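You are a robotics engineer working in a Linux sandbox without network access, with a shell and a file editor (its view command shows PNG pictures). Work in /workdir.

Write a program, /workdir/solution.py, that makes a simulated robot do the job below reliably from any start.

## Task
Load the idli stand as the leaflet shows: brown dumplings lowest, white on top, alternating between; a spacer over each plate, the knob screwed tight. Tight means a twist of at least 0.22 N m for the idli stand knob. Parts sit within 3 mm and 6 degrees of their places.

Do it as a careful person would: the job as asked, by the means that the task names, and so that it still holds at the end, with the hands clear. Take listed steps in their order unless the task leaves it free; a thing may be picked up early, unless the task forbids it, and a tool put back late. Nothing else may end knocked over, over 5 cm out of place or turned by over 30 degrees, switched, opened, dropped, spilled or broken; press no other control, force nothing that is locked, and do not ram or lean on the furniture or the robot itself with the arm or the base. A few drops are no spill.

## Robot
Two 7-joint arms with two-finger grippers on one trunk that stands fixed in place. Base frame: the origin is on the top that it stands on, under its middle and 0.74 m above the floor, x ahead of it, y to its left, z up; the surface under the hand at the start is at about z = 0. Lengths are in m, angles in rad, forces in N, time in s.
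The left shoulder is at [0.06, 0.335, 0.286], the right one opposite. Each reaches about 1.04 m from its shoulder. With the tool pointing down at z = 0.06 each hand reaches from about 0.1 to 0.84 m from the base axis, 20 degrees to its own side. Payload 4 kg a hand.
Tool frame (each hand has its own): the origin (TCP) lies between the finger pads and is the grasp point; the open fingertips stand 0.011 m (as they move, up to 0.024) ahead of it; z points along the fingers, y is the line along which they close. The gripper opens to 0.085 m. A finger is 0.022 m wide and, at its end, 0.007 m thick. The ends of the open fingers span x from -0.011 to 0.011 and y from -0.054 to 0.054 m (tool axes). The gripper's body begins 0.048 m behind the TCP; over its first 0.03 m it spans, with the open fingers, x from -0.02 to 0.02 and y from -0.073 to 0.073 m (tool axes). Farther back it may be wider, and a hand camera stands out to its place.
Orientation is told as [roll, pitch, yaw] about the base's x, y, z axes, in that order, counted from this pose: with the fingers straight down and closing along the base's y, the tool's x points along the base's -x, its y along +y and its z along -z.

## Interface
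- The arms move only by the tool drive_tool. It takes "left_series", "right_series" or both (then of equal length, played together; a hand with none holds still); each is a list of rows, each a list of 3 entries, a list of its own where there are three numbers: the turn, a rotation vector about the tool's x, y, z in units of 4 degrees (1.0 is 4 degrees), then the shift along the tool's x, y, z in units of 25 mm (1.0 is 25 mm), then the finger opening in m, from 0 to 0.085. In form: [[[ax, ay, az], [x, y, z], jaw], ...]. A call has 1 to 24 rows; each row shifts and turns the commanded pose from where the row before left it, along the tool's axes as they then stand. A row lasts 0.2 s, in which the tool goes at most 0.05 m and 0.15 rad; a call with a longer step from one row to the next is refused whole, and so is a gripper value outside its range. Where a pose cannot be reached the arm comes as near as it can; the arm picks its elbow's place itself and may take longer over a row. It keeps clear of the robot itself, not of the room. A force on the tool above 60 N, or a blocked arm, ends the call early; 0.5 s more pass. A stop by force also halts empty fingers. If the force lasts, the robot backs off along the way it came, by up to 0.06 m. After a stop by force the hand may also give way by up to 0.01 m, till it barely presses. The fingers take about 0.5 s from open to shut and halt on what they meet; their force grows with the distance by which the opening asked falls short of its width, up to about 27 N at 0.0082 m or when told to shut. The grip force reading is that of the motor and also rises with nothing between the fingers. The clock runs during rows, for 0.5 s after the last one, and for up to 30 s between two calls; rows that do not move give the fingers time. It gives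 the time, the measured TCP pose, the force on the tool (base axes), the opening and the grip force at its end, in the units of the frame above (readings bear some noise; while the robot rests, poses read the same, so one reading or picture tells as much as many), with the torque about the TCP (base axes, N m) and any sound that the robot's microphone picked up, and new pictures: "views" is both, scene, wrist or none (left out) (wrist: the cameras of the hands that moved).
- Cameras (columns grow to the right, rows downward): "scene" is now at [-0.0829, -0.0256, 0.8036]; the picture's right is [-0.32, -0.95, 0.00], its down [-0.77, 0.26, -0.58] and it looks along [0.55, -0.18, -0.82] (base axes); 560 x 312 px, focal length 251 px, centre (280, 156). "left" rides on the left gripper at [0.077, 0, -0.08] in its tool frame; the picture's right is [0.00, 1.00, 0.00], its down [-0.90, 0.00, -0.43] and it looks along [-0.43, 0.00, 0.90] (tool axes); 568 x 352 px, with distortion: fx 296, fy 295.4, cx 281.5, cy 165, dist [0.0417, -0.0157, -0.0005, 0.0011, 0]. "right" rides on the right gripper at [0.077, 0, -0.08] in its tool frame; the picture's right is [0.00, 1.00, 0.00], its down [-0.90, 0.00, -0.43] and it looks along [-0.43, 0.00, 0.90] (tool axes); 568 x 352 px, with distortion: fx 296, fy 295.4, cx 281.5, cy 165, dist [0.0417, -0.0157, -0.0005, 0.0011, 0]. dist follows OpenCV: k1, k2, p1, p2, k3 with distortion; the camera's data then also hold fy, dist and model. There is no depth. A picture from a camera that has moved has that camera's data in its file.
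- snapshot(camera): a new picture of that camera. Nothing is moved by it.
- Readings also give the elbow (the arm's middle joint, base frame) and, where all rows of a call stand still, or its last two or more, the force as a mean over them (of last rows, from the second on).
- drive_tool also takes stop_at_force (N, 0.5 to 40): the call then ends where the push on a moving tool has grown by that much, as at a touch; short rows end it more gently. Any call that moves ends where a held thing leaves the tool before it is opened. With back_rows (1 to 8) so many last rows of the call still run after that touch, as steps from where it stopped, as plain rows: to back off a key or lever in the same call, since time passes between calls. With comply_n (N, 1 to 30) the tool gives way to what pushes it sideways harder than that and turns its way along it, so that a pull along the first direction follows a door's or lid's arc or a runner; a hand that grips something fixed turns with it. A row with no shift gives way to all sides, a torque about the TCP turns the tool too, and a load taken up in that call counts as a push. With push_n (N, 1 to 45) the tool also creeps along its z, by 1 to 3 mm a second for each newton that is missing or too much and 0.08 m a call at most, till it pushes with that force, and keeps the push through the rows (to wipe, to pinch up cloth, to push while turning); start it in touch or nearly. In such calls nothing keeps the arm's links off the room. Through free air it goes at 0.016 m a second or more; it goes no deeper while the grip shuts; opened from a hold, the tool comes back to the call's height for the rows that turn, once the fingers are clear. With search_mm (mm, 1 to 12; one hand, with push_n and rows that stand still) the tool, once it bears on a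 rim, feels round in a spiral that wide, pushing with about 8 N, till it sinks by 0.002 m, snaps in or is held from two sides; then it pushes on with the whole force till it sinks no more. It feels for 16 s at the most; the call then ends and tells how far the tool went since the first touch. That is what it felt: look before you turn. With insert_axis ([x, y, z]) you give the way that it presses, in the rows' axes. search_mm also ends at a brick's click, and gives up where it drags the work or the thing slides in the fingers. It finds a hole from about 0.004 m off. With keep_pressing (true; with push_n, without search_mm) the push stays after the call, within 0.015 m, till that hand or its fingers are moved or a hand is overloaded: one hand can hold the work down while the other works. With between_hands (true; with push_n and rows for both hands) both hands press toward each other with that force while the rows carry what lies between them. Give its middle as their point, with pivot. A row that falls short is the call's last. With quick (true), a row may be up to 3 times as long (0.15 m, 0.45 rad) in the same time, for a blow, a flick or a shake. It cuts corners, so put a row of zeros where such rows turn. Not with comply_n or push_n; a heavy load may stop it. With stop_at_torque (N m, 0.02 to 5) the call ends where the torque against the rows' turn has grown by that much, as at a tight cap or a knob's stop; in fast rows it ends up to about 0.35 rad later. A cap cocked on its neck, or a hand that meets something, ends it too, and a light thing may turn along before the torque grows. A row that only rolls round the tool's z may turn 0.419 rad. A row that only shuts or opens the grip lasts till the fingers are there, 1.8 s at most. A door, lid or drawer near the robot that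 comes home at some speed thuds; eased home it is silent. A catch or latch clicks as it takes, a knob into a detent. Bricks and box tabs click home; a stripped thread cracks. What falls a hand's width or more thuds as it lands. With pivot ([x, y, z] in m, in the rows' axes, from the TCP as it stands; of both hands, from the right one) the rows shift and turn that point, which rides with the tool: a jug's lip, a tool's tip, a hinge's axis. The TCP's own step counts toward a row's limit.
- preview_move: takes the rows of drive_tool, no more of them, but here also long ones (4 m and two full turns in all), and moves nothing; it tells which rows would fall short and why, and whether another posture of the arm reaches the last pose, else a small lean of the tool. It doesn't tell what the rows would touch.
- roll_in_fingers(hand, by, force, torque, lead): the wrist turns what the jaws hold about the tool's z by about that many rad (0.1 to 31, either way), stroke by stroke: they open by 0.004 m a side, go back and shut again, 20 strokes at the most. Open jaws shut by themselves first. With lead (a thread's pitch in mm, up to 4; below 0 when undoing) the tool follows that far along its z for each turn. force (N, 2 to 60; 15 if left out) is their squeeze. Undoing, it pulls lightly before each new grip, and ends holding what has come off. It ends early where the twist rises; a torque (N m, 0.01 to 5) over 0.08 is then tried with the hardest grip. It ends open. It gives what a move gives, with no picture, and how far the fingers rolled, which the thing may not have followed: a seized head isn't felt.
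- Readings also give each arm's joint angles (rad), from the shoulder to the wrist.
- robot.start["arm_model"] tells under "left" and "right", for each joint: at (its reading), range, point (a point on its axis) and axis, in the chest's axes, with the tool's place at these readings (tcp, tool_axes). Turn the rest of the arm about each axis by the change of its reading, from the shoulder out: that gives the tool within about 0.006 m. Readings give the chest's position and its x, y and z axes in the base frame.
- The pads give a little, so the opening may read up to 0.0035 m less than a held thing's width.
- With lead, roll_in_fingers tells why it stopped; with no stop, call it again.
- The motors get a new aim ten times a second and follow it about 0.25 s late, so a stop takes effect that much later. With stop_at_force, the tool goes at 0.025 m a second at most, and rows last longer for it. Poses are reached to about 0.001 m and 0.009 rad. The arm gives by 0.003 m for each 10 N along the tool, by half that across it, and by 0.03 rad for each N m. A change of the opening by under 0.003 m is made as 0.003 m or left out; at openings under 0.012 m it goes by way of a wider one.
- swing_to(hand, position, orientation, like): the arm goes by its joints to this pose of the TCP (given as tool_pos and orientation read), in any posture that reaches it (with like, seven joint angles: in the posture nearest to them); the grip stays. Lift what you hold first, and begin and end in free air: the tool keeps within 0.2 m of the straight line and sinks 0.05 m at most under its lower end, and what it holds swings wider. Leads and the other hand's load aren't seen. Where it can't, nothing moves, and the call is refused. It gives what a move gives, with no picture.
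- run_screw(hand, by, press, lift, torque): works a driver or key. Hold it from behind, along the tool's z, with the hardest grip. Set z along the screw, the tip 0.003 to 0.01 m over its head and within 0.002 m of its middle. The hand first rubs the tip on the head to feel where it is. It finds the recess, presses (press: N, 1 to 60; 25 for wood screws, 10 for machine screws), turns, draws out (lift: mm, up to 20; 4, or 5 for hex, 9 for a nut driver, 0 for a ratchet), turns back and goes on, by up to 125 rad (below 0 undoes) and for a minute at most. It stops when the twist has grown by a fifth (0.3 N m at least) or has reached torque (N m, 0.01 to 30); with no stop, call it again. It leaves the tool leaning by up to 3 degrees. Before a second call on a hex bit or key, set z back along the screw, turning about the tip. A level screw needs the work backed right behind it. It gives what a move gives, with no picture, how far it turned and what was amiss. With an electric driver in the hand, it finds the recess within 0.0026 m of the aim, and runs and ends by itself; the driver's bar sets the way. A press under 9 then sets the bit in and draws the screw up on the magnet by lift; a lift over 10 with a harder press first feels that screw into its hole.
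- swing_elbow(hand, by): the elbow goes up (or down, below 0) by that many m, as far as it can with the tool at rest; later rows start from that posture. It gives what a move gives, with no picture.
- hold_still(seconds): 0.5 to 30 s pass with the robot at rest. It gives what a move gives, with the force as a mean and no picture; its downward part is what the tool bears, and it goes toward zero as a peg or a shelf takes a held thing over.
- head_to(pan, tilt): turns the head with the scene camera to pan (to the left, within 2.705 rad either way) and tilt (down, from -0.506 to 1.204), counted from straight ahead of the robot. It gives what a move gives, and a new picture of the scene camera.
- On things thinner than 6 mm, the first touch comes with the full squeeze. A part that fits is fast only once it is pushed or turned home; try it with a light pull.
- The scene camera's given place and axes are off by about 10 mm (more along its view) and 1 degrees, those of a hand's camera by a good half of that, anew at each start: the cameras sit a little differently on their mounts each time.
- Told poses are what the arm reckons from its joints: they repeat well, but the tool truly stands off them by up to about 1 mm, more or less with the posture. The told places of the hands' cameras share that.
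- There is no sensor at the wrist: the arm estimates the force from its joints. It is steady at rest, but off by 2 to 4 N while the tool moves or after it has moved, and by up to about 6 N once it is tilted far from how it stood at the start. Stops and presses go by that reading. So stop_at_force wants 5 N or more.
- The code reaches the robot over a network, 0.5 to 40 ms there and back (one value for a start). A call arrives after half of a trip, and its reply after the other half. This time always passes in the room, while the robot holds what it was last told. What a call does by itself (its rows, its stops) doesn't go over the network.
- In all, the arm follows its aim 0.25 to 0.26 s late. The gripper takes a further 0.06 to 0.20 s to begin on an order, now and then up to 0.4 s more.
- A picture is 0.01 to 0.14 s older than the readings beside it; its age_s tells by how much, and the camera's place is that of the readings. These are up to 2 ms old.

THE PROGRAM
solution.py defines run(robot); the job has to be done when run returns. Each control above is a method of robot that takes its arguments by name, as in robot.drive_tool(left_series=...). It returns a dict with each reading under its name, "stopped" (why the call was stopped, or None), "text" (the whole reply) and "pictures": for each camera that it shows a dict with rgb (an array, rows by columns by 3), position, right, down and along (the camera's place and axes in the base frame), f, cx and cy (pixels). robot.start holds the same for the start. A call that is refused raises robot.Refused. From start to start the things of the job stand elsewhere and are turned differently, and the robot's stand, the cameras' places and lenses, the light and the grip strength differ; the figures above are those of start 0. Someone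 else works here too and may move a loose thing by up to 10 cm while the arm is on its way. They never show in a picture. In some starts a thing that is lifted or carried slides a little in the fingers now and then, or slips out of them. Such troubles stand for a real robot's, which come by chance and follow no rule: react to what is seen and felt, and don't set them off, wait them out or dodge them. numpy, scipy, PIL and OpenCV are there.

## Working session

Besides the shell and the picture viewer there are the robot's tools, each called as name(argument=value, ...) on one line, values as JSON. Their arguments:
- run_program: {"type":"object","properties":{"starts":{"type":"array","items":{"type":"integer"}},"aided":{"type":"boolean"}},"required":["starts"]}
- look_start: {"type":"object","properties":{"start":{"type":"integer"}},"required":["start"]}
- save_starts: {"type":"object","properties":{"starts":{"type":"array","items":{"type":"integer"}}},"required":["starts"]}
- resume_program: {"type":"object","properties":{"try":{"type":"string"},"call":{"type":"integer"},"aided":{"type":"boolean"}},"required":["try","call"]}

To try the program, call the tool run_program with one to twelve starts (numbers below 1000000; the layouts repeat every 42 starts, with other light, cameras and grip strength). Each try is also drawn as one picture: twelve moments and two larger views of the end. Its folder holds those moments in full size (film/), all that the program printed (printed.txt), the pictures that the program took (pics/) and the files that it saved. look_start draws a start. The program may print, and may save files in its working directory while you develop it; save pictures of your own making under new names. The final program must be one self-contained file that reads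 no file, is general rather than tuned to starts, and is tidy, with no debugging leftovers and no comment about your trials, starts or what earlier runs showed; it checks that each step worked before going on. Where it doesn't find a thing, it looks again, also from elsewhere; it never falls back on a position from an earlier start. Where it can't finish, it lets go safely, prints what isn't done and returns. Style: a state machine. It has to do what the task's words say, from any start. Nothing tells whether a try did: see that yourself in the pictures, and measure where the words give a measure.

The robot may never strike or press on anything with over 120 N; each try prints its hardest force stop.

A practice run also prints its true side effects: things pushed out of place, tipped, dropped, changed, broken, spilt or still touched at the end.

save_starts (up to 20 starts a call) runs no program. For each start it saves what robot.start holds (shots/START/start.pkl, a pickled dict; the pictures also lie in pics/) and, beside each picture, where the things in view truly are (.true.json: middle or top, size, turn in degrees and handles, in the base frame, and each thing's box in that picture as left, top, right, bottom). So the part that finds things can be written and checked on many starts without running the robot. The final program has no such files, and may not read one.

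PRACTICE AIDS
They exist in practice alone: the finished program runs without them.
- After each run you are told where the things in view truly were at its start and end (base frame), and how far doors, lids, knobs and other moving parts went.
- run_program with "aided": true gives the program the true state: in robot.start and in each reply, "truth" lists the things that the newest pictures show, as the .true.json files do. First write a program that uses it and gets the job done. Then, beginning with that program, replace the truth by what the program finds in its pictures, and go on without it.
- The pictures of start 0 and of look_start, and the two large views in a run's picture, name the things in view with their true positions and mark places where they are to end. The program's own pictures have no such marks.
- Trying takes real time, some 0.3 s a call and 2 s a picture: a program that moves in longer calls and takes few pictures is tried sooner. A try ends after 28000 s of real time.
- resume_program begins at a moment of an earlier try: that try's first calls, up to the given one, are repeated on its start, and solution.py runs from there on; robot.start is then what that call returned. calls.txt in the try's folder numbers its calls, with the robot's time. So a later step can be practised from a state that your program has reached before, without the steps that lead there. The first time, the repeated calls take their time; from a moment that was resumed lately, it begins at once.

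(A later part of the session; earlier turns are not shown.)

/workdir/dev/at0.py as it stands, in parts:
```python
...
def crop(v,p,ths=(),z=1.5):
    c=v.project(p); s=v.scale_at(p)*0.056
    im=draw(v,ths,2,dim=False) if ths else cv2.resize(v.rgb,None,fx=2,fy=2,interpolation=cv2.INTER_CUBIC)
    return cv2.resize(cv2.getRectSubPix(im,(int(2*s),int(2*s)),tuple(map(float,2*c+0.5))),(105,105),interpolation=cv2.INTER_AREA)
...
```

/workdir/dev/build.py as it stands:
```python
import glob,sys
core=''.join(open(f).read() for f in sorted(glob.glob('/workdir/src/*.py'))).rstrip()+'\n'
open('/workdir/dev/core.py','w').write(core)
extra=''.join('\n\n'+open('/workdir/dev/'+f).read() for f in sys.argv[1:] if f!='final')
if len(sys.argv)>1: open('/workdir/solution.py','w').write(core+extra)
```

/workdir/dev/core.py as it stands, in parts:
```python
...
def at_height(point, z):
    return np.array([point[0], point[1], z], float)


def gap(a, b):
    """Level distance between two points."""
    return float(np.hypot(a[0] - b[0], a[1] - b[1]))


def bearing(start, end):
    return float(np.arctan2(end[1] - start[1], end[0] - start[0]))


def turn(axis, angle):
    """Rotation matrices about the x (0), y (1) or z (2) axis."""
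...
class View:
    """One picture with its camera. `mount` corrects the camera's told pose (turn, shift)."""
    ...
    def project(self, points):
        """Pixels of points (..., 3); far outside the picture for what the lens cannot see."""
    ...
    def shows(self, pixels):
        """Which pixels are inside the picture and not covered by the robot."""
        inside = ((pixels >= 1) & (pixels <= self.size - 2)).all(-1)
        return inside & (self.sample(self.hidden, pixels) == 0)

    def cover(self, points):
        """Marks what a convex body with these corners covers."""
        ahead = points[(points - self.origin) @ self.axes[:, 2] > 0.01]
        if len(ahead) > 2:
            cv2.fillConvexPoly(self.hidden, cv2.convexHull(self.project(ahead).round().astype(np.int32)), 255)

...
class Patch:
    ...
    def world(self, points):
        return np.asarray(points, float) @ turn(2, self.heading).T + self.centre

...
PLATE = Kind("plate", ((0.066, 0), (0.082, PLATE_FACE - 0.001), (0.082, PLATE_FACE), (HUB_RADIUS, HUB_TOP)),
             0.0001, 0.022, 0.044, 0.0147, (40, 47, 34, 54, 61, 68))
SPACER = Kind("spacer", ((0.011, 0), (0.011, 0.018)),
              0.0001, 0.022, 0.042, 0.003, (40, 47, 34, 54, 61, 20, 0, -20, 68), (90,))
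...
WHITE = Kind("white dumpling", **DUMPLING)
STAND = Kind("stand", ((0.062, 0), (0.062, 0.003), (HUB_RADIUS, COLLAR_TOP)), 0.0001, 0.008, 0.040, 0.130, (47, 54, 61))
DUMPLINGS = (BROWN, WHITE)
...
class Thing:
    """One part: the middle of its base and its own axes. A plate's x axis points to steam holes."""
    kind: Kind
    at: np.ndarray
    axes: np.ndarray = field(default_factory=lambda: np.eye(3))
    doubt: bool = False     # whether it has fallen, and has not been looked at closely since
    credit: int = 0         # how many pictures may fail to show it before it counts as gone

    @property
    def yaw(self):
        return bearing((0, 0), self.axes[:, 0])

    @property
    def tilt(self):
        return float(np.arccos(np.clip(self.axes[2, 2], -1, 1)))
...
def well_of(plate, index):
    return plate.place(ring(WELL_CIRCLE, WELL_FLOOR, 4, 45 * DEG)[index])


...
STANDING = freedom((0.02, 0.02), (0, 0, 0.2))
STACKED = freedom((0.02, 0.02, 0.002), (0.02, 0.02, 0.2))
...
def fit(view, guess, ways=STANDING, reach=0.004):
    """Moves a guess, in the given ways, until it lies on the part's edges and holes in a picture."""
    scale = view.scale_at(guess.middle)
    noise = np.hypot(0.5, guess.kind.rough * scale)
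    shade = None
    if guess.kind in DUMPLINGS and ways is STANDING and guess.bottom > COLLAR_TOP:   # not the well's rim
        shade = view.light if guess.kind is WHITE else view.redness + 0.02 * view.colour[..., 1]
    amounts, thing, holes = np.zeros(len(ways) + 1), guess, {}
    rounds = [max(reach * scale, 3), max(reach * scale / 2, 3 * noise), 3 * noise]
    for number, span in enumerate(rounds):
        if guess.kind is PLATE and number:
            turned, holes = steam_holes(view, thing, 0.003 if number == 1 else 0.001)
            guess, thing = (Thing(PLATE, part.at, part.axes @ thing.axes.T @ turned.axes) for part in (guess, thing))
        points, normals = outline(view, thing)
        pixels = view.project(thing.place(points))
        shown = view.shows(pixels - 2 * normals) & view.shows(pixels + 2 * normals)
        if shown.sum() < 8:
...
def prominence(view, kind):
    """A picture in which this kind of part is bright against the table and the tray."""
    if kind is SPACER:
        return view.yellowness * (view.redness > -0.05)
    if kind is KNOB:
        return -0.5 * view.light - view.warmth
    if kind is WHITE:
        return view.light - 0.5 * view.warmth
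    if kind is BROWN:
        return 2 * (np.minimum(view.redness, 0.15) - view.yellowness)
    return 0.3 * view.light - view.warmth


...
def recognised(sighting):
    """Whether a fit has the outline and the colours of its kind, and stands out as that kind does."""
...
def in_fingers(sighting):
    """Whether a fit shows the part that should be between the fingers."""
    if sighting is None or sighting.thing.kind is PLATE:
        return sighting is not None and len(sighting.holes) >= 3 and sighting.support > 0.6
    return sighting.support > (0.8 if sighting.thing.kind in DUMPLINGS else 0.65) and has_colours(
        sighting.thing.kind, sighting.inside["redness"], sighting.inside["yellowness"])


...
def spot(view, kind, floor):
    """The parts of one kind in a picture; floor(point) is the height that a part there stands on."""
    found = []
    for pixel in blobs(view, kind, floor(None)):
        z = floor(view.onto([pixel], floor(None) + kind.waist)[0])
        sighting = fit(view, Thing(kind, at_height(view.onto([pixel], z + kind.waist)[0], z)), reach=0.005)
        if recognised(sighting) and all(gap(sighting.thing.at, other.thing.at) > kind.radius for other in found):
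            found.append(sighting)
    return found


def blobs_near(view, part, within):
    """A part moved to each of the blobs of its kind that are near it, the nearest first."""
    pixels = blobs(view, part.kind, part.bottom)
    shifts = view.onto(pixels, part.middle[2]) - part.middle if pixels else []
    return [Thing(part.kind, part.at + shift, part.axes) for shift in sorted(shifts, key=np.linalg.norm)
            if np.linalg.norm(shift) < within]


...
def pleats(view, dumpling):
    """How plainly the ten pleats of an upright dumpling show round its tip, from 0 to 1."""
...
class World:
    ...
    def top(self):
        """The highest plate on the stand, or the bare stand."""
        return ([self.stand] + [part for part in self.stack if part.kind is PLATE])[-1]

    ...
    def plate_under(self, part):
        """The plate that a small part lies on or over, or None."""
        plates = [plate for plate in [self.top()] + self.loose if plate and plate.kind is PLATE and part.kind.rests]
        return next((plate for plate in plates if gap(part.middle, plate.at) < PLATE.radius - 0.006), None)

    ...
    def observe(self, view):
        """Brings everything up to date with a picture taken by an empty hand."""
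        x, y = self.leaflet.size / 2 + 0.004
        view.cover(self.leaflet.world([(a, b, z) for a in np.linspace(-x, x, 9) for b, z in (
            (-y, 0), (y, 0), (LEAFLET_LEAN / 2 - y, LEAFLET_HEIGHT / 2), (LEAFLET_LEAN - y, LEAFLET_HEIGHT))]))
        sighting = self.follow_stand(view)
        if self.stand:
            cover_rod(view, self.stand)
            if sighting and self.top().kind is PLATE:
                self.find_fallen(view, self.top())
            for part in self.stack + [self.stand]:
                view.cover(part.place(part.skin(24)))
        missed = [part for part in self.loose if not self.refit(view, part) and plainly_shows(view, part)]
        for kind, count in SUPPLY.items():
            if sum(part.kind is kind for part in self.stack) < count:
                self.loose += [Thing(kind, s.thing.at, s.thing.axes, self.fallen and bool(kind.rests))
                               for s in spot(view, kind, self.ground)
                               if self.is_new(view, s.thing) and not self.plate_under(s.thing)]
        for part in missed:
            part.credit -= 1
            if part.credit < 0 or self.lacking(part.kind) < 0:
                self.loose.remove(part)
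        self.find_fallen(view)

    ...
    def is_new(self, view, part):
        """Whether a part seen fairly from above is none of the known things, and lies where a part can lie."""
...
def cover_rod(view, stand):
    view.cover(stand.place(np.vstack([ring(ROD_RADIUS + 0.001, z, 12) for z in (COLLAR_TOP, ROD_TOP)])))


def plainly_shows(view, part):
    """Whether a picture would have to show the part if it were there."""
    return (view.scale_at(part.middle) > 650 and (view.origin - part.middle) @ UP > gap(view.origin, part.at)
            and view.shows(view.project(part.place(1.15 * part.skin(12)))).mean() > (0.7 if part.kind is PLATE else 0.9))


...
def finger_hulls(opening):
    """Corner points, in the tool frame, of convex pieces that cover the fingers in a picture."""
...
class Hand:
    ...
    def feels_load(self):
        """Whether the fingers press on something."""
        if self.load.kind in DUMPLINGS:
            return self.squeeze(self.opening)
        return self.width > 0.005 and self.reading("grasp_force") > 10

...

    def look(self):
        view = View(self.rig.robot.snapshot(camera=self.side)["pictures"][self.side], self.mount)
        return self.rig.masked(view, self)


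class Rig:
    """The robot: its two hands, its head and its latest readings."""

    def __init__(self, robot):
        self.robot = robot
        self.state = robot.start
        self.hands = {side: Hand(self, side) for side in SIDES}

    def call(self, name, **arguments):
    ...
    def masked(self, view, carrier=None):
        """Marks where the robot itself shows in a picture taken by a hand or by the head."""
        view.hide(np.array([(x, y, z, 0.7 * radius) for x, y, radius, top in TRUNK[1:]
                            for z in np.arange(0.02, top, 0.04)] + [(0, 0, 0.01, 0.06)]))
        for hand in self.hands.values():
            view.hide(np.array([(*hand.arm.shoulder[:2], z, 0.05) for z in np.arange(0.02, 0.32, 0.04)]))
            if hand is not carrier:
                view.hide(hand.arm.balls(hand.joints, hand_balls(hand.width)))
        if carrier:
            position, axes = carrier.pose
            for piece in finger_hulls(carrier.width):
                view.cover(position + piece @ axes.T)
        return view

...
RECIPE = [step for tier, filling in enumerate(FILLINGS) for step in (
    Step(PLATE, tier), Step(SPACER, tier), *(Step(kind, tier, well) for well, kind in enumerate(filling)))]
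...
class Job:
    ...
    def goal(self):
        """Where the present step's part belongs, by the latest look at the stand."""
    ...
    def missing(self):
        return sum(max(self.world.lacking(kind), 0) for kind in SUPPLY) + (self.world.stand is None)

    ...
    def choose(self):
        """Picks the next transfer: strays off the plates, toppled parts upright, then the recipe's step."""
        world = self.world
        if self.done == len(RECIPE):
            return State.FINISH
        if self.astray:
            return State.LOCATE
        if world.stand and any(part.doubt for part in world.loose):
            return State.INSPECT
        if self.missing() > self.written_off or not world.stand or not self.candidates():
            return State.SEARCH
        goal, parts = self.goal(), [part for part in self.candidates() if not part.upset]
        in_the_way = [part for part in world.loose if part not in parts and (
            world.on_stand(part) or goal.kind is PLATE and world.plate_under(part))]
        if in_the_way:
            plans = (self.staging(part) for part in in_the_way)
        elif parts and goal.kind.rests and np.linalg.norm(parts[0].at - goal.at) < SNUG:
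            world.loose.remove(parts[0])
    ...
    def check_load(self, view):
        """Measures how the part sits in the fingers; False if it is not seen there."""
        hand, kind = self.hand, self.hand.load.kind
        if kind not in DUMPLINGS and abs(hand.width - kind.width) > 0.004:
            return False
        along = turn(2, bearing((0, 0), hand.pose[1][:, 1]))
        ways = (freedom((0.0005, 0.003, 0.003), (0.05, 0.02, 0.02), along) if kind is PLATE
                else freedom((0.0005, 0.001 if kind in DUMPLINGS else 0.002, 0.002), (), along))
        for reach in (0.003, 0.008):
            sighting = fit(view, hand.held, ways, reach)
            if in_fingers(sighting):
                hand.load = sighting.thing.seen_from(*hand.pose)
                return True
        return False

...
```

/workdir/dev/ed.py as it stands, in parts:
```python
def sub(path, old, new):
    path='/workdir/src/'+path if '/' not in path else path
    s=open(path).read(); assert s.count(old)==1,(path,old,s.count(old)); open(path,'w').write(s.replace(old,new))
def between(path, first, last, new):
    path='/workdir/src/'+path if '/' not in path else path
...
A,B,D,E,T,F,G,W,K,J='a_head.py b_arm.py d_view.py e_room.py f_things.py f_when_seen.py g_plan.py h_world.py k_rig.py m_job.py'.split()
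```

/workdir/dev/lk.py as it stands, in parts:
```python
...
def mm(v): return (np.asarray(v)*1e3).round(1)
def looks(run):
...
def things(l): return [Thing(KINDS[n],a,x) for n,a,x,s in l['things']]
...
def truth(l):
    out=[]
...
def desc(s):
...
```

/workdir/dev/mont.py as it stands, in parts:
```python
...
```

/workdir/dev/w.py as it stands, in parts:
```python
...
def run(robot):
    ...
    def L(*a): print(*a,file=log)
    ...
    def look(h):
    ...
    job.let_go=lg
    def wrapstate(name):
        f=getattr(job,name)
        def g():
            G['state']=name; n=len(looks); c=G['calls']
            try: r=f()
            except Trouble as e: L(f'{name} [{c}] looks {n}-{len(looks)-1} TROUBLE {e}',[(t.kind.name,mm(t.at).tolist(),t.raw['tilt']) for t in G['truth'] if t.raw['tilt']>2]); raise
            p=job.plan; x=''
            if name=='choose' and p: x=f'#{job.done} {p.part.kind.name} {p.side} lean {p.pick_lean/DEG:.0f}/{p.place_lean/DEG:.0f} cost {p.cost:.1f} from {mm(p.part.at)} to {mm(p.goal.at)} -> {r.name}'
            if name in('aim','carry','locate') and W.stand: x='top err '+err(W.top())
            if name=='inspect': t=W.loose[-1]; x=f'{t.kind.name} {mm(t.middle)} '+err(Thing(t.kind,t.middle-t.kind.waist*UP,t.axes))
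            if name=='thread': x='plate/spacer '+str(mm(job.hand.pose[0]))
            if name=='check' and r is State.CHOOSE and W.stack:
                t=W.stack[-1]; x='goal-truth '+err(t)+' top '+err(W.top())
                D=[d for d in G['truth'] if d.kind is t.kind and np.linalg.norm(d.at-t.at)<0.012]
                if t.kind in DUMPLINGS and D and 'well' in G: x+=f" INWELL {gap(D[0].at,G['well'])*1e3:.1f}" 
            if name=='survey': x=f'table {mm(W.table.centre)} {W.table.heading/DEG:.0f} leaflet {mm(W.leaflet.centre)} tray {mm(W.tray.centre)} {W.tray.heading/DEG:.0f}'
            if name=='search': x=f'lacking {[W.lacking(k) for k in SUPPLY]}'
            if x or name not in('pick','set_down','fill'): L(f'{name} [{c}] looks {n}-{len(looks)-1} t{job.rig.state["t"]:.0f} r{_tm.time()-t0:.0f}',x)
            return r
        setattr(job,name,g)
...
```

View /workdir/dev/m1.png

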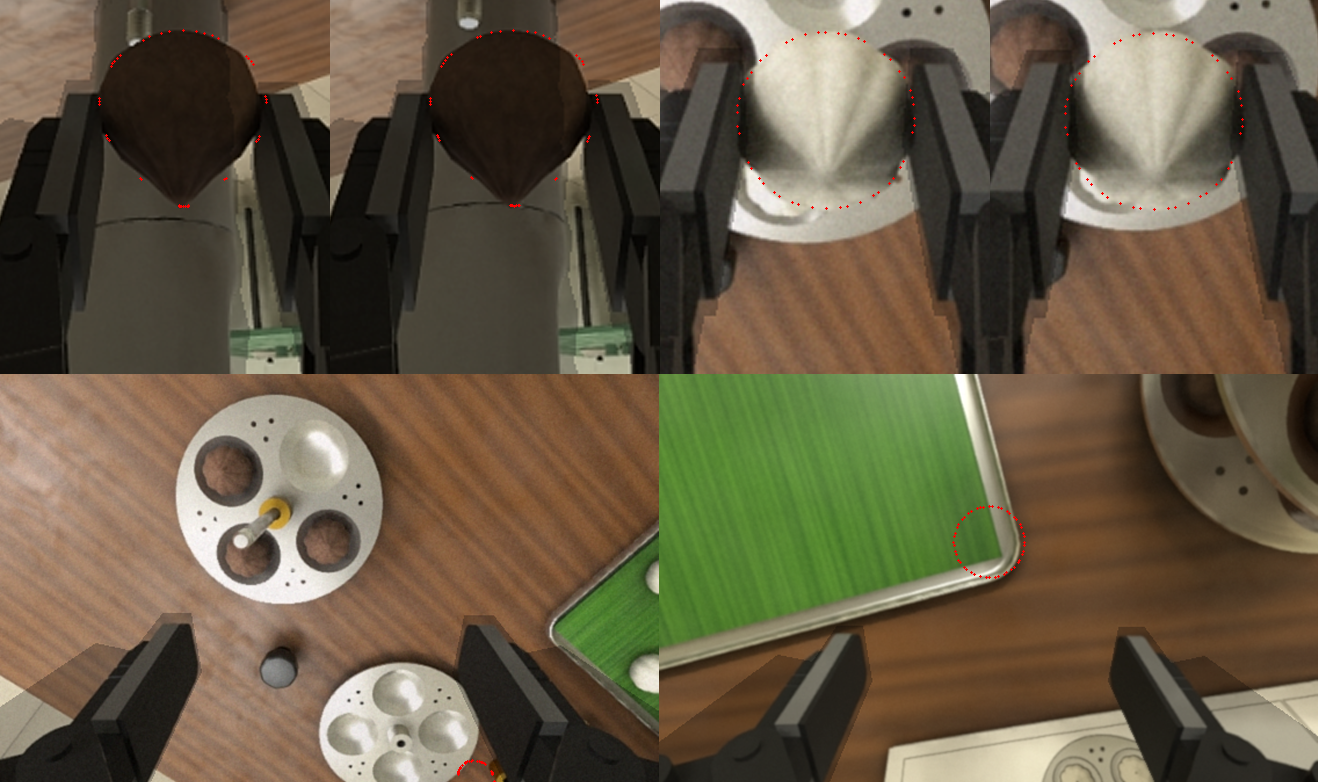

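```bash
cd /workdir/dev; cat > /tmp/e.py <<'EOF'
from ed import *
between(K,'    def look(self):','class Rig:','''    def look(self):
        view = self.close_up(self.rig.robot.snapshot(camera=self.side)["pictures"][self.side])
        return self.rig.masked(view, self)

    def close_up(self, picture):
        """A picture of this hand's camera, in which only the fingers count as being in the way."""
        view, (position, axes) = View(picture, self.mount), self.pose
        for piece in finger_hulls(self.width):
            view.cover(position + piece @ axes.T)
        return view


''')
between(K,'''        if carrier:
            position''','''        return view

    def look_from''','')
sub(F,"sighting.support > (0.8 if sighting.thing.kind in DUMPLINGS else 0.65) and","sighting.support > 0.62 and")
sub(J,'''            sighting = fit(view, hand.held, ways, reach)
            if in_fingers(sighting):
''','''            sighting = fit(hand.close_up(view.picture), hand.held, ways, reach)
            if in_fingers(sighting) and (kind not in DUMPLINGS or sighting.support > 0.8 or hand.feels_load()):
''')
sub(W,'''                               if self.is_new(view, s.thing) and not self.plate_under(s.thing)]''','''                               if (kind is PLATE or s.shown > 0.7 and not self.plate_under(s.thing))
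                               and self.is_new(view, s.thing)]''')
sub(J,'''        if self.missing() > self.written_off or not world.stand''','''        self.written_off = min(self.written_off, self.missing())
        if self.missing() > self.written_off or not world.stand''')
sub('./w.py',"    def wrapstate(name):","""    _sg=job.sight_goal
    def sg(v):
        s=_sg(v)
        if s and s.thing.kind in DUMPLINGS: L('   seen off',mm(s.thing.at-job.goal().at)[:2],'%.1f'%(gap(s.thing.at,job.goal().at)*1e3),'sup %.2f shown %.2f pleats %.2f'%(s.support,s.shown,pleats(v,s.thing)))
        return s
    job.sight_goal=sg
    def wrapstate(name):""")
sub('./w.py',"if t.kind in DUMPLINGS and D and 'well' in G: x+=f\" INWELL {gap(D[0].at,G['well'])*1e3:.1f}\" ","P=[q for q in G['truth'] if q.kind is PLATE and abs(q.at[2]-W.top().at[2])<0.004]\n                if t.kind in DUMPLINGS and D and P: x+=f\" INWELL {min(gap(D[0].at,well_of(P[0],i)) for i in range(4))*1e3:.1f}\" ")
EOF
PYTHONPATH=. python3 /tmp/e.py; python3 build.py w.py; cat > d4.py <<'EOF'
from lk import *
R=[]
for f in sorted(glob.glob(f'/workdir/runs/{sys.argv[1]}*/looks.pkl')):
  for i,l in enumerate(pickle.load(open(f,'rb'))):
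    st=RECIPE[min(l['done'],18)]
    if l['state']!='check' or st.kind not in DUMPLINGS: continue
    v=view(l); top=max([t for t in things(l) if t.kind is PLATE],key=lambda t:t.at[2]); s=fit(v,top,STACKED,0.007)
    if not s: continue
    w=well_of(Thing(PLATE,at_height(s.thing.at,top.at[2]),turn(2,s.thing.yaw)),st.well); cover_rod(v,Thing(STAND,at_height(s.thing.at,0)))
    d=fit(v,Thing(st.kind,w),STANDING,0.006); T=truth(l); P=[t for t in T if t.kind is PLATE and abs(t.at[2]-top.at[2])<0.004]; D=[t for t in T if t.kind is st.kind and np.linalg.norm(t.at-w)<0.01]
    if not d: continue
    ax=turn(2,bearing((0,0),l['pose'][1][:,1])-np.pi/2); lean=np.degrees(np.arcsin(l['pose'][1][2,0]))
    m=(d.thing.at-w)@ax; tr=(D[0].at-min((well_of(P[0],k) for k in range(4)),key=lambda q:gap(q,w)))@ax if P and D else np.full(3,np.nan)
    R.append([st.kind is WHITE,lean,*mm(m)[:2],*mm(tr)[:2],(s.thing.at[2]-top.at[2])*1e3,pleats(v,d.thing)])
R=np.array(R)
for k in (0,1):
    X=R[R[:,0]==k]; print('white' if k else 'brown',len(X),'meas',X[:,2:4].mean(0),X[:,2:4].std(0),'true',np.nanmean(X[:,4:6],0),np.nanstd(X[:,4:6],0),'diff',np.nanmean(X[:,2:4]-X[:,4:6],0),np.nanstd(X[:,2:4]-X[:,4:6],0),'pleats',np.sort(X[:,-1])[:4].round(2).tolist())
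print(R[np.fmax(np.hypot(R[:,2],R[:,3]),np.hypot(R[:,4],R[:,5]))>1.7])
EOF
python3 d4.py 042; grep -h "^search" ../runs/042*/log.txt
```

```text
brown 24 meas [ 0.5 -0.3] [0.4 0.9] true [ 0.5 -0.3] [0.7 1. ] diff [0. 0.] [0.5 0.5] pleats [0.32, 0.41, 0.42, 0.43]
white 26 meas [0.3 0.1] [0.4 0.5] true [0.4 0. ] [0.6 0.8] diff [-0.1  0.1] [0.6 0.6] pleats [0.25, 0.25, 0.27, 0.31]
[[ 0.  -0.1  0.7  1.1  1.7  0.2 -0.6  0.6]
 [ 0.  30.   0.2 -1.6 -0.5 -2.7  0.3  0.4]
 [ 0.  50.1 -0.2 -1.6 -1.  -2.2  0.2  0.6]
 [ 0.   9.9  0.8 -1.8  0.6 -1.2 -0.3  0.7]
 [ 0.   0.4  1.   1.2  1.3  1.2 -0.5  0.5]
 [ 0.  10.1  0.1 -1.7 -0.3 -1.5  0.1  0.5]
 [ 1.   0.1  0.1 -0.9  1.  -1.8 -0.1  0.4]
 [ 0.  20.   1.2 -0.6  2.   0.1  0.2  0.4]]
search [12] looks 2-6 t71 r50 lacking [0, 0, 0, 0, 0]
search [75] looks 20-21 t188 r130 lacking [0, 0, 0, 0, 0]
search [141] looks 33-33 t286 r206 lacking [0, 0, 0, 0, 0]
search [12] looks 2-4 t40 r34 lacking [0, 0, 0, 0, 0]
search [12] looks 2-25 t203 r147 lacking [0, 1, 0, 0, 0]
search [11] looks 2-25 t186 r131 lacking [2, 1, 1, 1, 2]
search [91] looks 34-51 t346 r255 lacking [0, 0, 0, 0, 0]
```

```bash
cd /workdir/dev; cat > /tmp/e.py <<'EOF'
from ed import *
sub(F,'''    amounts, thing, holes = np.zeros(len(ways) + 1), guess, {}
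''','''    if guess.kind in (PLATE, STAND) and not view.trusted:       # the camera may be off along its view
        ways, reach = np.vstack([ways, np.r_[0.012 * view.axes[:, 2], 0, 0, 0]]), max(reach, 0.008)
    amounts, thing, holes = np.zeros(len(ways) + 1), guess, {}
''')
sub(F,'''other in found):
            found.append(sighting)''','''other in found):
            sighting.thing.at[2] = z
            found.append(sighting)''')
EOF
cat > d5.py <<'EOF'
from lk import *
ls=looks('042_start9'); T={}
for l in ls[:26]:
    for t in truth(l): T[tuple(t.at)]=t
R={k.name:[0,0] for k in (PLATE,STAND,SPACER)}
for l in ls[1:26]:
    v=view(l)
    for k in (PLATE,STAND,SPACER):
        S=spot(v,k,lambda _:0)
        for t in T.values():
            if t.kind is k and plainly_shows(v,t): R[k.name][1]+=1; R[k.name][0]+=any(gap(s.thing.at,t.at)<0.03 for s in S)
print(R)
EOF
python3 d5.py; PYTHONPATH=. python3 /tmp/e.py; python3 build.py w.py; python3 d5.py; python3 - <<'EOF'
from lk import *
ls=looks('042_start7'); g=Thing(SPACER,np.array([-0.005,0.121,0])); idx=[]
for i,l in enumerate(ls[:60]):
    v=view(l); p=v.project(g.middle)
    if (p>0).all() and (p<v.size).all():
        s=fit(v,g,reach=0.012); known=any(t.kind is SPACER and gap(t.at,g.at)<0.03 for t in things(l))
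        print(i,l['state'],l['side'],'shows',v.shows(p),'slant %.1f'%(gap(v.origin,g.at)/v.origin[2]),s and (round(s.shown,2),round(s.support,2),recognised(s)),known,end=' | '); idx.append(i)
EOF
```

```text
{'plate': [2, 10], 'stand': [2, 3], 'spacer': [12, 14]}
{'plate': [10, 10], 'stand': [3, 3], 'spacer': [12, 14]}
3 search right shows True slant 0.4 (np.float64(1.0), np.float64(0.85), False) False | 10 search right shows True slant 1.0 (np.float64(1.0), np.float64(1.0), True) False | 13 search right shows True slant 0.4 (np.float64(1.0), np.float64(0.56), np.False_) True | 34 aim right shows True slant 1.1 (np.float64(1.0), np.float64(1.0), True) False | 37 carry right shows True slant 1.1 (np.float64(1.0), np.float64(1.0), True) False | 38 check right shows True slant 1.1 (np.float64(1.0), np.float64(1.0), True) False | 39 pick right shows True slant 0.9 (np.float64(1.0), np.float64(1.0), True) True | 40 carry right shows True slant 1.1 (np.float64(0.65), np.float64(1.0), True) True | 41 check right shows True slant 1.1 (np.float64(0.65), np.float64(1.0), True) True | 55 carry right shows False slant 1.5 None True | 57 check right shows False slant 1.6 None True | 58 aim right shows True slant 1.1 (np.float64(0.52), np.float64(1.0), True) True | 
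```

```bash
cd /workdir/dev; python3 - <<'EOF'
from at0 import *
ls=looks('042_start7'); g=Thing(SPACER,np.array([-0.005,0.121,0])); ims=[]
for i in (3,10,13):
    v=view(ls[i]); s=fit(v,g,reach=0.012); print(desc(s), len(blobs_near(v,g,0.03)), [desc(fit(v,b,reach=0.005)) for b in blobs_near(v,g,0.03)]); ims.append(cv2.resize(crop(v,g.middle,[s.thing]),None,fx=2,fy=2))
cv2.imwrite('m1.png',np.hstack(ims)[...,::-1])
EOF
```

```text
spacer at [ -3.3 120.    0. ] yaw -0.4 tilt 0.0 shown 1.00 sup 0.85 holes 0 in [5.45, 0.3, 0.0, 0.29] dl 0.51 dw -0.21 1 ['spacer at [ -1.1 121.1   0. ] yaw 1.5 tilt 0.0 shown 1.00 sup 0.92 holes 0 in [5.43, 0.35, 0.01, 0.32] dl 0.49 dw -0.14']
spacer at [ -3.7 123.    0. ] yaw -17.8 tilt 0.0 shown 1.00 sup 1.00 holes 0 in [3.78, 1.88, 0.47, 0.91] dl -0.94 dw 1.29 1 ['spacer at [ -3.7 123.    0. ] yaw -9.8 tilt 0.0 shown 1.00 sup 1.00 holes 0 in [3.78, 1.89, 0.48, 0.89] dl -0.95 dw 1.29']
spacer at [ -4.7 122.   -0. ] yaw -2.9 tilt 0.0 shown 1.00 sup 0.56 holes 0 in [5.49, 0.17, 0.0, 0.14] dl 0.62 dw -0.27 0 []
```

View /workdir/dev/m1.png

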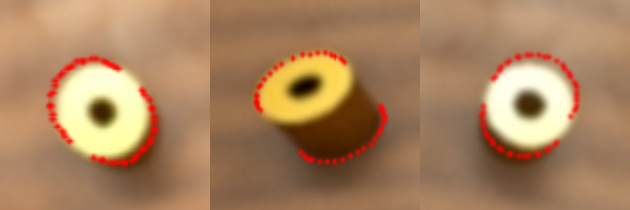

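```bash
cd /workdir/dev; python3 - <<'EOF'
from ed import *
sub(T,"    credit: int = 0  ","    credit: int = 1  ")
EOF
python3 build.py w.py
```

```text
(no output)
```

run_program(starts=[42,44,45,46,48,50,53,54], aided=true)

```text
start 42: the program ran to its end; ended at 1084 s after 631 calls; force stops 0; side effects: none; picture: runs/043_start42/film.png
truly, at the start (base frame, m): idli stand foot middle [0.545, -0.067, 0.081], turned 88.0 degrees; idli plate middle [0.756, 0.053, 0.013], turned -174.0 degrees; brass spacer middle [0.355, 0.172, 0.009], turned -137.0 degrees; ragi dumpling middle [0.377, -0.033, 0.021], turned -177.0 degrees; ragi dumpling middle [0.313, -0.104, 0.021], turned -140.0 degrees; ragi dumpling middle [0.248, -0.176, 0.021], turned -103.0 degrees; ragi dumpling middle [0.174, -0.043, 0.021], turned -66.0 degrees; idli plate middle [0.763, -0.164, 0.013], turned -167.0 degrees; brass spacer middle [0.411, 0.104, 0.009], turned 79.0 degrees; ragi dumpling middle [0.384, -0.169, 0.021], turned -29.0 degrees; rice dumpling middle [0.309, -0.036, 0.021], turned 8.0 degrees; ragi dumpling middle [0.245, -0.108, 0.021], turned 45.0 degrees; rice dumpling middle [0.18, -0.179, 0.021], turned 82.0 degrees; idli plate middle [1.014, -0.105, 0.013], turned 60.0 degrees; brass spacer middle [0.567, 0.205, 0.009], turned -15.0 degrees; rice dumpling middle [0.381, -0.101, 0.021], turned 119.0 degrees
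truly, at the end (base frame, m): idli stand foot middle [0.563, -0.003, 0.081], turned 87.0 degrees; idli plate middle [0.563, -0.003, 0.035], turned -138.0 degrees; brass spacer middle [0.563, -0.004, 0.145], turned 74.0 degrees; ragi dumpling middle [0.566, 0.042, 0.04], turned -178.0 degrees; idli plate middle [0.563, -0.004, 0.079], turned 176.0 degrees; brass spacer middle [0.564, -0.004, 0.057], turned 60.0 degrees; ragi dumpling middle [0.516, -0.001, 0.04], turned -115.0 degrees; rice dumpling middle [0.566, 0.041, 0.128], turned -71.0 degrees; idli plate middle [0.563, -0.004, 0.123], turned 131.0 degrees; brass spacer middle [0.563, -0.004, 0.101], turned -54.0 degrees; rice dumpling middle [0.528, -0.034, 0.084], turned 121.0 degrees; rice dumpling middle [0.515, -0.002, 0.128], turned -126.0 degrees; rice dumpling middle [0.559, -0.049, 0.128], turned -149.0 degrees; idli stand knob middle [0.563, -0.003, 0.169], turned 126.0 degrees; leaflet middle [0.526, -0.367, 0.133], turned -178.0 degrees
PICK: the spacer slipped
CARRY: the right arm's swing was stopped (stopped (right hand): the held thing left the tool; the commanded pose is now the measured one)
CARRY: the stand is not where it was
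PICK: the white dumpling slipped
CHECK: white dumpling of tier 3 has to be set right
The idli stand is loaded and its knob is tight.
tilted []
done 19 troubles 5 real 839

start 44: the program ran to its end; ended at 1132 s after 648 calls; force stops 0; side effects: none; picture: runs/043_start44/film.png
truly, at the start (base frame, m): idli stand foot middle [0.357, 0.129, 0.081], turned -96.0 degrees; idli plate middle [0.266, 0.371, 0.013], turned -88.0 degrees; ragi dumpling middle [0.333, -0.04, 0.021], turned -83.0 degrees; ragi dumpling middle [0.409, -0.098, 0.021], turned -46.0 degrees; ragi dumpling middle [0.485, -0.157, 0.021], turned -9.0 degrees; ragi dumpling middle [0.359, -0.242, 0.021], turned 28.0 degrees; idli plate middle [0.47, 0.33, 0.013], turned -70.0 degrees; ragi dumpling middle [0.468, -0.022, 0.021], turned 65.0 degrees; rice dumpling middle [0.341, -0.107, 0.021], turned 102.0 degrees; ragi dumpling middle [0.418, -0.166, 0.021], turned 139.0 degrees; rice dumpling middle [0.494, -0.224, 0.021], turned 176.0 degrees; idli plate middle [0.295, 0.633, 0.013], turned 159.0 degrees; rice dumpling middle [0.4, -0.031, 0.021], turned -147.0 degrees; rice dumpling middle [0.476, -0.09, 0.021], turned -110.0 degrees; rice dumpling middle [0.35, -0.175, 0.021], turned -73.0 degrees; rice dumpling middle [0.426, -0.233, 0.021], turned -36.0 degrees
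truly, at the end (base frame, m): idli stand foot middle [0.357, 0.125, 0.081], turned -92.0 degrees; idli plate middle [0.357, 0.125, 0.079], turned -130.0 degrees; idli plate middle [0.357, 0.124, 0.035], turned -86.0 degrees; rice dumpling middle [0.322, 0.154, 0.128], turned -145.0 degrees; rice dumpling middle [0.385, 0.162, 0.128], turned 128.0 degrees; idli plate middle [0.357, 0.124, 0.123], turned 96.0 degrees; rice dumpling middle [0.327, 0.089, 0.128], turned 13.0 degrees; rice dumpling middle [0.392, 0.096, 0.128], turned 27.0 degrees; idli stand knob middle [0.357, 0.125, 0.169], turned 52.0 degrees
SCREW: the knob did not catch the thread
The idli stand is loaded and its knob is tight.
tilted []
done 19 troubles 1 real 864

start 45: the program ran to its end; ended at 1323 s after 731 calls; force stops 0; side effects: none; picture: runs/043_start45/film.png
truly, at the start (base frame, m): idli stand foot middle [0.271, 0.196, 0.081], turned 176.0 degrees; idli plate middle [0.203, 0.394, 0.013], turned -93.0 degrees; ragi dumpling middle [0.271, -0.004, 0.021], turned -87.0 degrees; ragi dumpling middle [0.343, -0.068, 0.021], turned -50.0 degrees; ragi dumpling middle [0.415, -0.132, 0.021], turned -13.0 degrees; ragi dumpling middle [0.283, -0.208, 0.021], turned 24.0 degrees; idli plate middle [0.42, 0.38, 0.013], turned -70.0 degrees; ragi dumpling middle [0.407, 0.004, 0.021], turned 61.0 degrees; rice dumpling middle [0.275, -0.072, 0.021], turned 98.0 degrees; ragi dumpling middle [0.347, -0.136, 0.021], turned 135.0 degrees; rice dumpling middle [0.419, -0.2, 0.021], turned 172.0 degrees; idli plate middle [0.403, 0.641, 0.013], turned 166.0 degrees; rice dumpling middle [0.339, 0.0, 0.021], turned -151.0 degrees; rice dumpling middle [0.411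, -0.064, 0.021], turned -114.0 degrees; rice dumpling middle [0.279, -0.14, 0.021], turned -77.0 degrees; rice dumpling middle [0.351, -0.204, 0.021], turned -40.0 degrees
truly, at the end (base frame, m): idli stand foot middle [0.272, 0.196, 0.081], turned 178.0 degrees; idli plate middle [0.273, 0.196, 0.035], turned -96.0 degrees; ragi dumpling middle [0.237, 0.166, 0.04], turned 5.0 degrees; ragi dumpling middle [0.278, 0.241, 0.084], turned -31.0 degrees; ragi dumpling middle [0.267, 0.151, 0.084], turned -70.0 degrees; idli plate middle [0.273, 0.196, 0.079], turned -51.0 degrees; brass spacer middle [0.273, 0.196, 0.101], turned -45.0 degrees; rice dumpling middle [0.319, 0.19, 0.084], turned 17.0 degrees; ragi dumpling middle [0.301, 0.16, 0.04], turned -113.0 degrees; idli plate middle [0.273, 0.196, 0.123], turned -97.0 degrees; rice dumpling middle [0.244, 0.231, 0.128], turned -143.0 degrees; rice dumpling middle [0.236, 0.168, 0.128], turned -106.0 degrees; rice dumpling middle [0.301, 0.159, 0.128], turned 67.0 degrees; idli stand knob middle [0.272, 0.196, 0.169], turned -110.0 degrees
CARRY: the right arm's swing was stopped (stopped (right hand): the held thing left the tool; the commanded pose is now the measured one)
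CARRY: the left arm's swing was stopped (stopped (left hand): the held thing left the tool; the commanded pose is now the measured one)
SCREW: the knob did not catch the thread
The idli stand is loaded and its knob is tight.
tilted []
done 19 troubles 3 real 962

start 46: the program ran to its end; ended at 139 s after 82 calls; force stops 0; side effects: none; picture: runs/043_start46/film.png
truly, at the start (base frame, m): idli stand foot middle [0.51, 0.181, 0.081], turned -88.0 degrees; idli plate middle [0.787, 0.114, 0.013], turned -48.0 degrees; brass spacer middle [0.505, -0.085, 0.009], turned -104.0 degrees; ragi dumpling middle [0.37, -0.027, 0.021], turned -169.0 degrees; ragi dumpling middle [0.316, -0.107, 0.021], turned -132.0 degrees; ragi dumpling middle [0.262, -0.186, 0.021], turned -95.0 degrees; ragi dumpling middle [0.17, -0.065, 0.021], turned -58.0 degrees; idli plate middle [0.66, -0.135, 0.013], turned -153.0 degrees; brass spacer middle [0.319, 0.109, 0.009], turned -108.0 degrees; ragi dumpling middle [0.396, -0.16, 0.021], turned -21.0 degrees; rice dumpling middle [0.303, -0.04, 0.021], turned 16.0 degrees; ragi dumpling middle [0.25, -0.119, 0.021], turned 53.0 degrees; rice dumpling middle [0.196, -0.199, 0.021], turned 90.0 degrees; idli plate middle [0.902, -0.175, 0.013], turned -4.0 degrees; brass spacer middle [0.418, 0.073, 0.009], turned 87.0 degrees; rice dumpling middle [0.383, -0.094, 0.021], turned 127.0 degrees
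truly, at the end (base frame, m): idli stand foot middle [0.51, 0.181, 0.081], turned -88.0 degrees; idli plate middle [0.787, 0.114, 0.013], turned -48.0 degrees; brass spacer middle [0.505, -0.085, 0.009], turned -104.0 degrees; ragi dumpling middle [0.37, -0.027, 0.021], turned -169.0 degrees; ragi dumpling middle [0.316, -0.107, 0.021], turned -132.0 degrees; ragi dumpling middle [0.262, -0.186, 0.021], turned -95.0 degrees; ragi dumpling middle [0.17, -0.065, 0.021], turned -58.0 degrees; idli plate middle [0.66, -0.135, 0.013], turned -153.0 degrees; brass spacer middle [0.319, 0.109, 0.009], turned -108.0 degrees; ragi dumpling middle [0.396, -0.16, 0.021], turned -21.0 degrees; rice dumpling middle [0.303, -0.04, 0.021], turned 16.0 degrees; ragi dumpling middle [0.25, -0.119, 0.021], turned 53.0 degrees; rice dumpling middle [0.196, -0.199, 0.021], turned 90.0 degrees; idli plate middle [0.902, -0.175, 0.013], turned -4.0 degrees; brass spacer middle [0.418, 0.073, 0.009], turned 87.0 degrees; rice dumpling middle [0.383, -0.094, 0.021], turned 127.0 degrees
SURVEY: neither hand can look at the tray
SURVEY: neither hand can look at the tray
SURVEY: neither hand can look at the tray
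SURVEY: neither hand can look at the tray
SURVEY: neither hand can look at the tray
SURVEY: neither hand can look at the tray
SURVEY: neither hand can look at the tray
SURVEY: neither hand can look at the tray
SURVEY: neither hand can look at the tray
SURVEY: neither hand can look at the tray
SURVEY: neither hand can look at the tray
SURVEY: neither hand can look at the tray
SURVEY: neither hand can look at the tray
Not done: plate of tier 1 and the 18 steps after it.
tilted []
done 0 troubles 13 real 137

start 48: the program ran to its end; ended at 1033 s after 586 calls; force stops 0; side effects: none; picture: runs/043_start48/film.png
truly, at the start (base frame, m): idli stand foot middle [0.312, 0.169, 0.081], turned -92.0 degrees; idli plate middle [0.232, 0.348, 0.013], turned -88.0 degrees; brass spacer middle [0.031, 0.141, 0.009], turned 96.0 degrees; ragi dumpling middle [0.277, 0.017, 0.021], turned -99.0 degrees; ragi dumpling middle [0.334, -0.061, 0.021], turned -62.0 degrees; ragi dumpling middle [0.391, -0.138, 0.021], turned -25.0 degrees; ragi dumpling middle [0.247, -0.185, 0.021], turned 12.0 degrees; idli plate middle [0.42, 0.38, 0.013], turned -70.0 degrees; brass spacer middle [0.024, 0.089, 0.009], turned 99.0 degrees; ragi dumpling middle [0.412, -0.004, 0.021], turned 49.0 degrees; rice dumpling middle [0.267, -0.051, 0.021], turned 86.0 degrees; ragi dumpling middle [0.324, -0.128, 0.021], turned 123.0 degrees; rice dumpling middle [0.381, -0.206, 0.021], turned 160.0 degrees; idli plate middle [0.35, 0.62, 0.013], turned -101.0 degrees; brass spacer middle [0.068, 0.236, 0.009], turned -111.0 degrees; rice dumpling middle [0.345, 0.006, 0.021], turned -163.0 degrees
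truly, at the end (base frame, m): idli stand foot middle [0.311, 0.171, 0.081], turned -90.0 degrees; idli plate middle [0.311, 0.171, 0.035], turned -76.0 degrees; idli plate middle [0.311, 0.172, 0.079], turned -31.0 degrees; rice dumpling middle [0.356, 0.183, 0.084], turned 156.0 degrees; rice dumpling middle [0.337, 0.209, 0.128], turned 131.0 degrees; idli plate middle [0.311, 0.171, 0.123], turned -169.0 degrees; rice dumpling middle [0.267, 0.161, 0.084], turned -142.0 degrees; rice dumpling middle [0.273, 0.197, 0.128], turned -153.0 degrees; rice dumpling middle [0.285, 0.133, 0.128], turned -175.0 degrees; rice dumpling middle [0.348, 0.146, 0.128], turned 87.0 degrees; idli stand knob middle [0.311, 0.171, 0.169], turned 121.0 degrees
The idli stand is loaded and its knob is tight.
tilted []
done 19 troubles 0 real 789

start 50: the program ran to its end; ended at 1484 s after 576 calls; force stops 0; side effects: none; picture: runs/043_start50/film.png
truly, at the start (base frame, m): idli stand foot middle [0.308, 0.187, 0.081], turned 88.0 degrees; idli plate middle [0.214, 0.41, 0.013], turned -86.0 degrees; brass spacer middle [0.139, 0.208, 0.009], turned -124.0 degrees; ragi dumpling middle [0.288, 0.01, 0.021], turned -92.0 degrees; ragi dumpling middle [0.354, -0.06, 0.021], turned -55.0 degrees; ragi dumpling middle [0.419, -0.131, 0.021], turned -18.0 degrees; ragi dumpling middle [0.281, -0.194, 0.021], turned 19.0 degrees; idli plate middle [0.421, 0.38, 0.013], turned -73.0 degrees; brass spacer middle [0.446, 0.107, 0.009], turned 88.0 degrees; ragi dumpling middle [0.424, 0.005, 0.021], turned 56.0 degrees; rice dumpling middle [0.286, -0.058, 0.021], turned 93.0 degrees; ragi dumpling middle [0.351, -0.128, 0.021], turned 130.0 degrees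; rice dumpling middle [0.417, -0.199, 0.021], turned 167.0 degrees; idli plate middle [0.293, 0.678, 0.013], turned -156.0 degrees; rice dumpling middle [0.356, 0.008, 0.021], turned -156.0 degrees; rice dumpling middle [0.422, -0.063, 0.021], turned -119.0 degrees
truly, at the end (base frame, m): idli stand foot middle [0.308, 0.187, 0.081], turned 88.0 degrees; idli plate middle [0.308, 0.187, 0.079], turned -38.0 degrees; ragi dumpling middle [0.279, 0.15, 0.041], turned -24.0 degrees; idli plate middle [0.308, 0.187, 0.035], turned -83.0 degrees; rice dumpling middle [0.417, -0.199, 0.021], turned 167.0 degrees; idli plate middle [0.308, 0.187, 0.123], turned -83.0 degrees; brass spacer middle [-0.014, 0.09, 0.009], turned 22.0 degrees; rice dumpling middle [0.422, -0.063, 0.021], turned -119.0 degrees; rice dumpling middle [0.283, -0.126, 0.021], turned -82.0 degrees; rice dumpling middle [0.349, -0.196, 0.021], turned -45.0 degrees; dumpling tray middle [0.353, -0.094, 0.005], turned -92.0 degrees
CHOOSE: no way found to place spacer of tier 3
CHOOSE: no way found to place spacer of tier 3
CHOOSE: no way found to place spacer of tier 3
CHOOSE: no way found to place spacer of tier 3
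CHOOSE: no way found to place spacer of tier 3
CHOOSE: no way found to place spacer of tier 3
CHOOSE: no way found to place spacer of tier 3
CHOOSE: no way found to place spacer of tier 3
CHOOSE: no way found to place spacer of tier 3
CHOOSE: no way found to place spacer of tier 3
CHOOSE: no way found to place spacer of tier 3
CHOOSE: no way found to place spacer of tier 3
CHOOSE: no way found to place spacer of tier 3
Not done: spacer of tier 3 and the 5 steps after it.
tilted []
done 13 troubles 13 real 15399

start 53: the program ran to its end; ended at 1638 s after 1119 calls; force stops 0; side effects: none; picture: runs/043_start53/film.png
truly, at the start (base frame, m): idli stand foot middle [0.309, -0.259, 0.081], turned -95.0 degrees; idli plate middle [0.233, -0.067, 0.013], turned -85.0 degrees; brass spacer middle [0.146, -0.266, 0.009], turned 15.0 degrees; ragi dumpling middle [0.318, -0.428, 0.021], turned -84.0 degrees; ragi dumpling middle [0.392, -0.489, 0.021], turned -47.0 degrees; ragi dumpling middle [0.467, -0.549, 0.021], turned -10.0 degrees; ragi dumpling middle [0.339, -0.631, 0.021], turned 27.0 degrees; idli plate middle [0.457, -0.068, 0.013], turned -78.0 degrees; ragi dumpling middle [0.453, -0.414, 0.021], turned 64.0 degrees; rice dumpling middle [0.325, -0.496, 0.021], turned 101.0 degrees; ragi dumpling middle [0.4, -0.556, 0.021], turned 138.0 degrees; rice dumpling middle [0.474, -0.617, 0.021], turned 175.0 degrees; idli plate middle [0.268, 0.2, 0.013], turned 175.0 degrees; brass spacer middle [0.19, -0.247, 0.009], turned 71.0 degrees; rice dumpling middle [0.385, -0.421, 0.021], turned -148.0 degrees; rice dumpling middle [0.46, -0.482, 0.021], turned -111.0 degrees
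truly, at the end (base frame, m): idli stand foot middle [0.308, -0.26, 0.081], turned -94.0 degrees; idli plate middle [0.308, -0.259, 0.035], turned -43.0 degrees; brass spacer middle [0.308, -0.259, 0.145], turned -90.0 degrees; ragi dumpling middle [0.312, -0.305, 0.04], turned 37.0 degrees; ragi dumpling middle [0.34, -0.292, 0.084], turned 120.0 degrees; idli plate middle [0.308, -0.26, 0.079], turned -88.0 degrees; rice dumpling middle [0.339, -0.226, 0.084], turned 129.0 degrees; rice dumpling middle [0.307, -0.214, 0.128], turned -94.0 degrees; idli plate middle [0.308, -0.26, 0.123], turned -45.0 degrees; rice dumpling middle [0.277, -0.292, 0.084], turned -79.0 degrees; rice dumpling middle [0.262, -0.259, 0.128], turned 10.0 degrees; rice dumpling middle [0.308, -0.304, 0.128], turned -34.0 degrees; rice dumpling middle [0.354, -0.259, 0.128], turned 62.0 degrees; idli stand knob middle [0.308, -0.26, 0.169], turned -33.0 degrees
THREAD: the spacer does not find the rod
THREAD: the spacer does not find the rod
THREAD: the spacer does not find the rod
The idli stand is loaded and its knob is tight.
tilted []
done 19 troubles 3 real 1260

start 54: the program ran to its end; ended at 1461 s after 780 calls; force stops 0; side effects: none; picture: runs/043_start54/film.png
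truly, at the start (base frame, m): idli stand foot middle [0.315, -0.267, 0.081], turned -77.0 degrees; idli plate middle [0.248, -0.038, 0.013], turned -100.0 degrees; brass spacer middle [0.422, -0.282, 0.009], turned -16.0 degrees; ragi dumpling middle [0.266, -0.463, 0.021], turned -71.0 degrees; ragi dumpling middle [0.353, -0.505, 0.021], turned -34.0 degrees; ragi dumpling middle [0.44, -0.547, 0.021], turned 3.0 degrees; ragi dumpling middle [0.333, -0.655, 0.021], turned 40.0 degrees; idli plate middle [0.48, -0.027, 0.013], turned -83.0 degrees; brass spacer middle [0.513, -0.334, 0.009], turned -45.0 degrees; ragi dumpling middle [0.395, -0.418, 0.021], turned 77.0 degrees; rice dumpling middle [0.289, -0.527, 0.021], turned 114.0 degrees; ragi dumpling middle [0.375, -0.569, 0.021], turned 151.0 degrees; rice dumpling middle [0.462, -0.611, 0.021], turned -172.0 degrees; idli plate middle [0.346, 0.199, 0.013], turned 165.0 degrees; brass spacer middle [0.172, -0.216, 0.009], turned -80.0 degrees; rice dumpling middle [0.331, -0.44, 0.021], turned -135.0 degrees
truly, at the end (base frame, m): idli stand foot middle [0.316, -0.268, 0.081], turned -78.0 degrees; idli plate middle [0.316, -0.269, 0.035], turned -122.0 degrees; ragi dumpling middle [0.272, -0.279, 0.041], turned -42.0 degrees; ragi dumpling middle [0.327, -0.313, 0.04], turned 111.0 degrees; ragi dumpling middle [0.292, -0.308, 0.084], turned 79.0 degrees; idli plate middle [0.317, -0.269, 0.079], turned -78.0 degrees; brass spacer middle [0.317, -0.269, 0.145], turned -55.0 degrees; rice dumpling middle [0.308, -0.223, 0.128], turned -176.0 degrees; ragi dumpling middle [0.342, -0.23, 0.084], turned 162.0 degrees; rice dumpling middle [0.364, -0.259, 0.128], turned -65.0 degrees; idli plate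 middle [0.317, -0.269, 0.123], turned 57.0 degrees; rice dumpling middle [0.273, -0.278, 0.128], turned -83.0 degrees; rice dumpling middle [0.328, -0.314, 0.128], turned 53.0 degrees; idli stand knob middle [0.316, -0.268, 0.169], turned -142.0 degrees
FILL: the brown dumpling slipped
PICK: the brown dumpling slipped
INSPECT: there is no brown dumpling where one seemed to lie
INSPECT: there is no brown dumpling where one seemed to lie
INSPECT: there is no brown dumpling where one seemed to lie
INSPECT: there is no brown dumpling where one seemed to lie
INSPECT: there is no brown dumpling where one seemed to lie
PICK: the plate slipped
SCREW: the knob did not catch the thread
The idli stand is loaded and its knob is tight.
tilted []
done 19 troubles 9 real 1009
```

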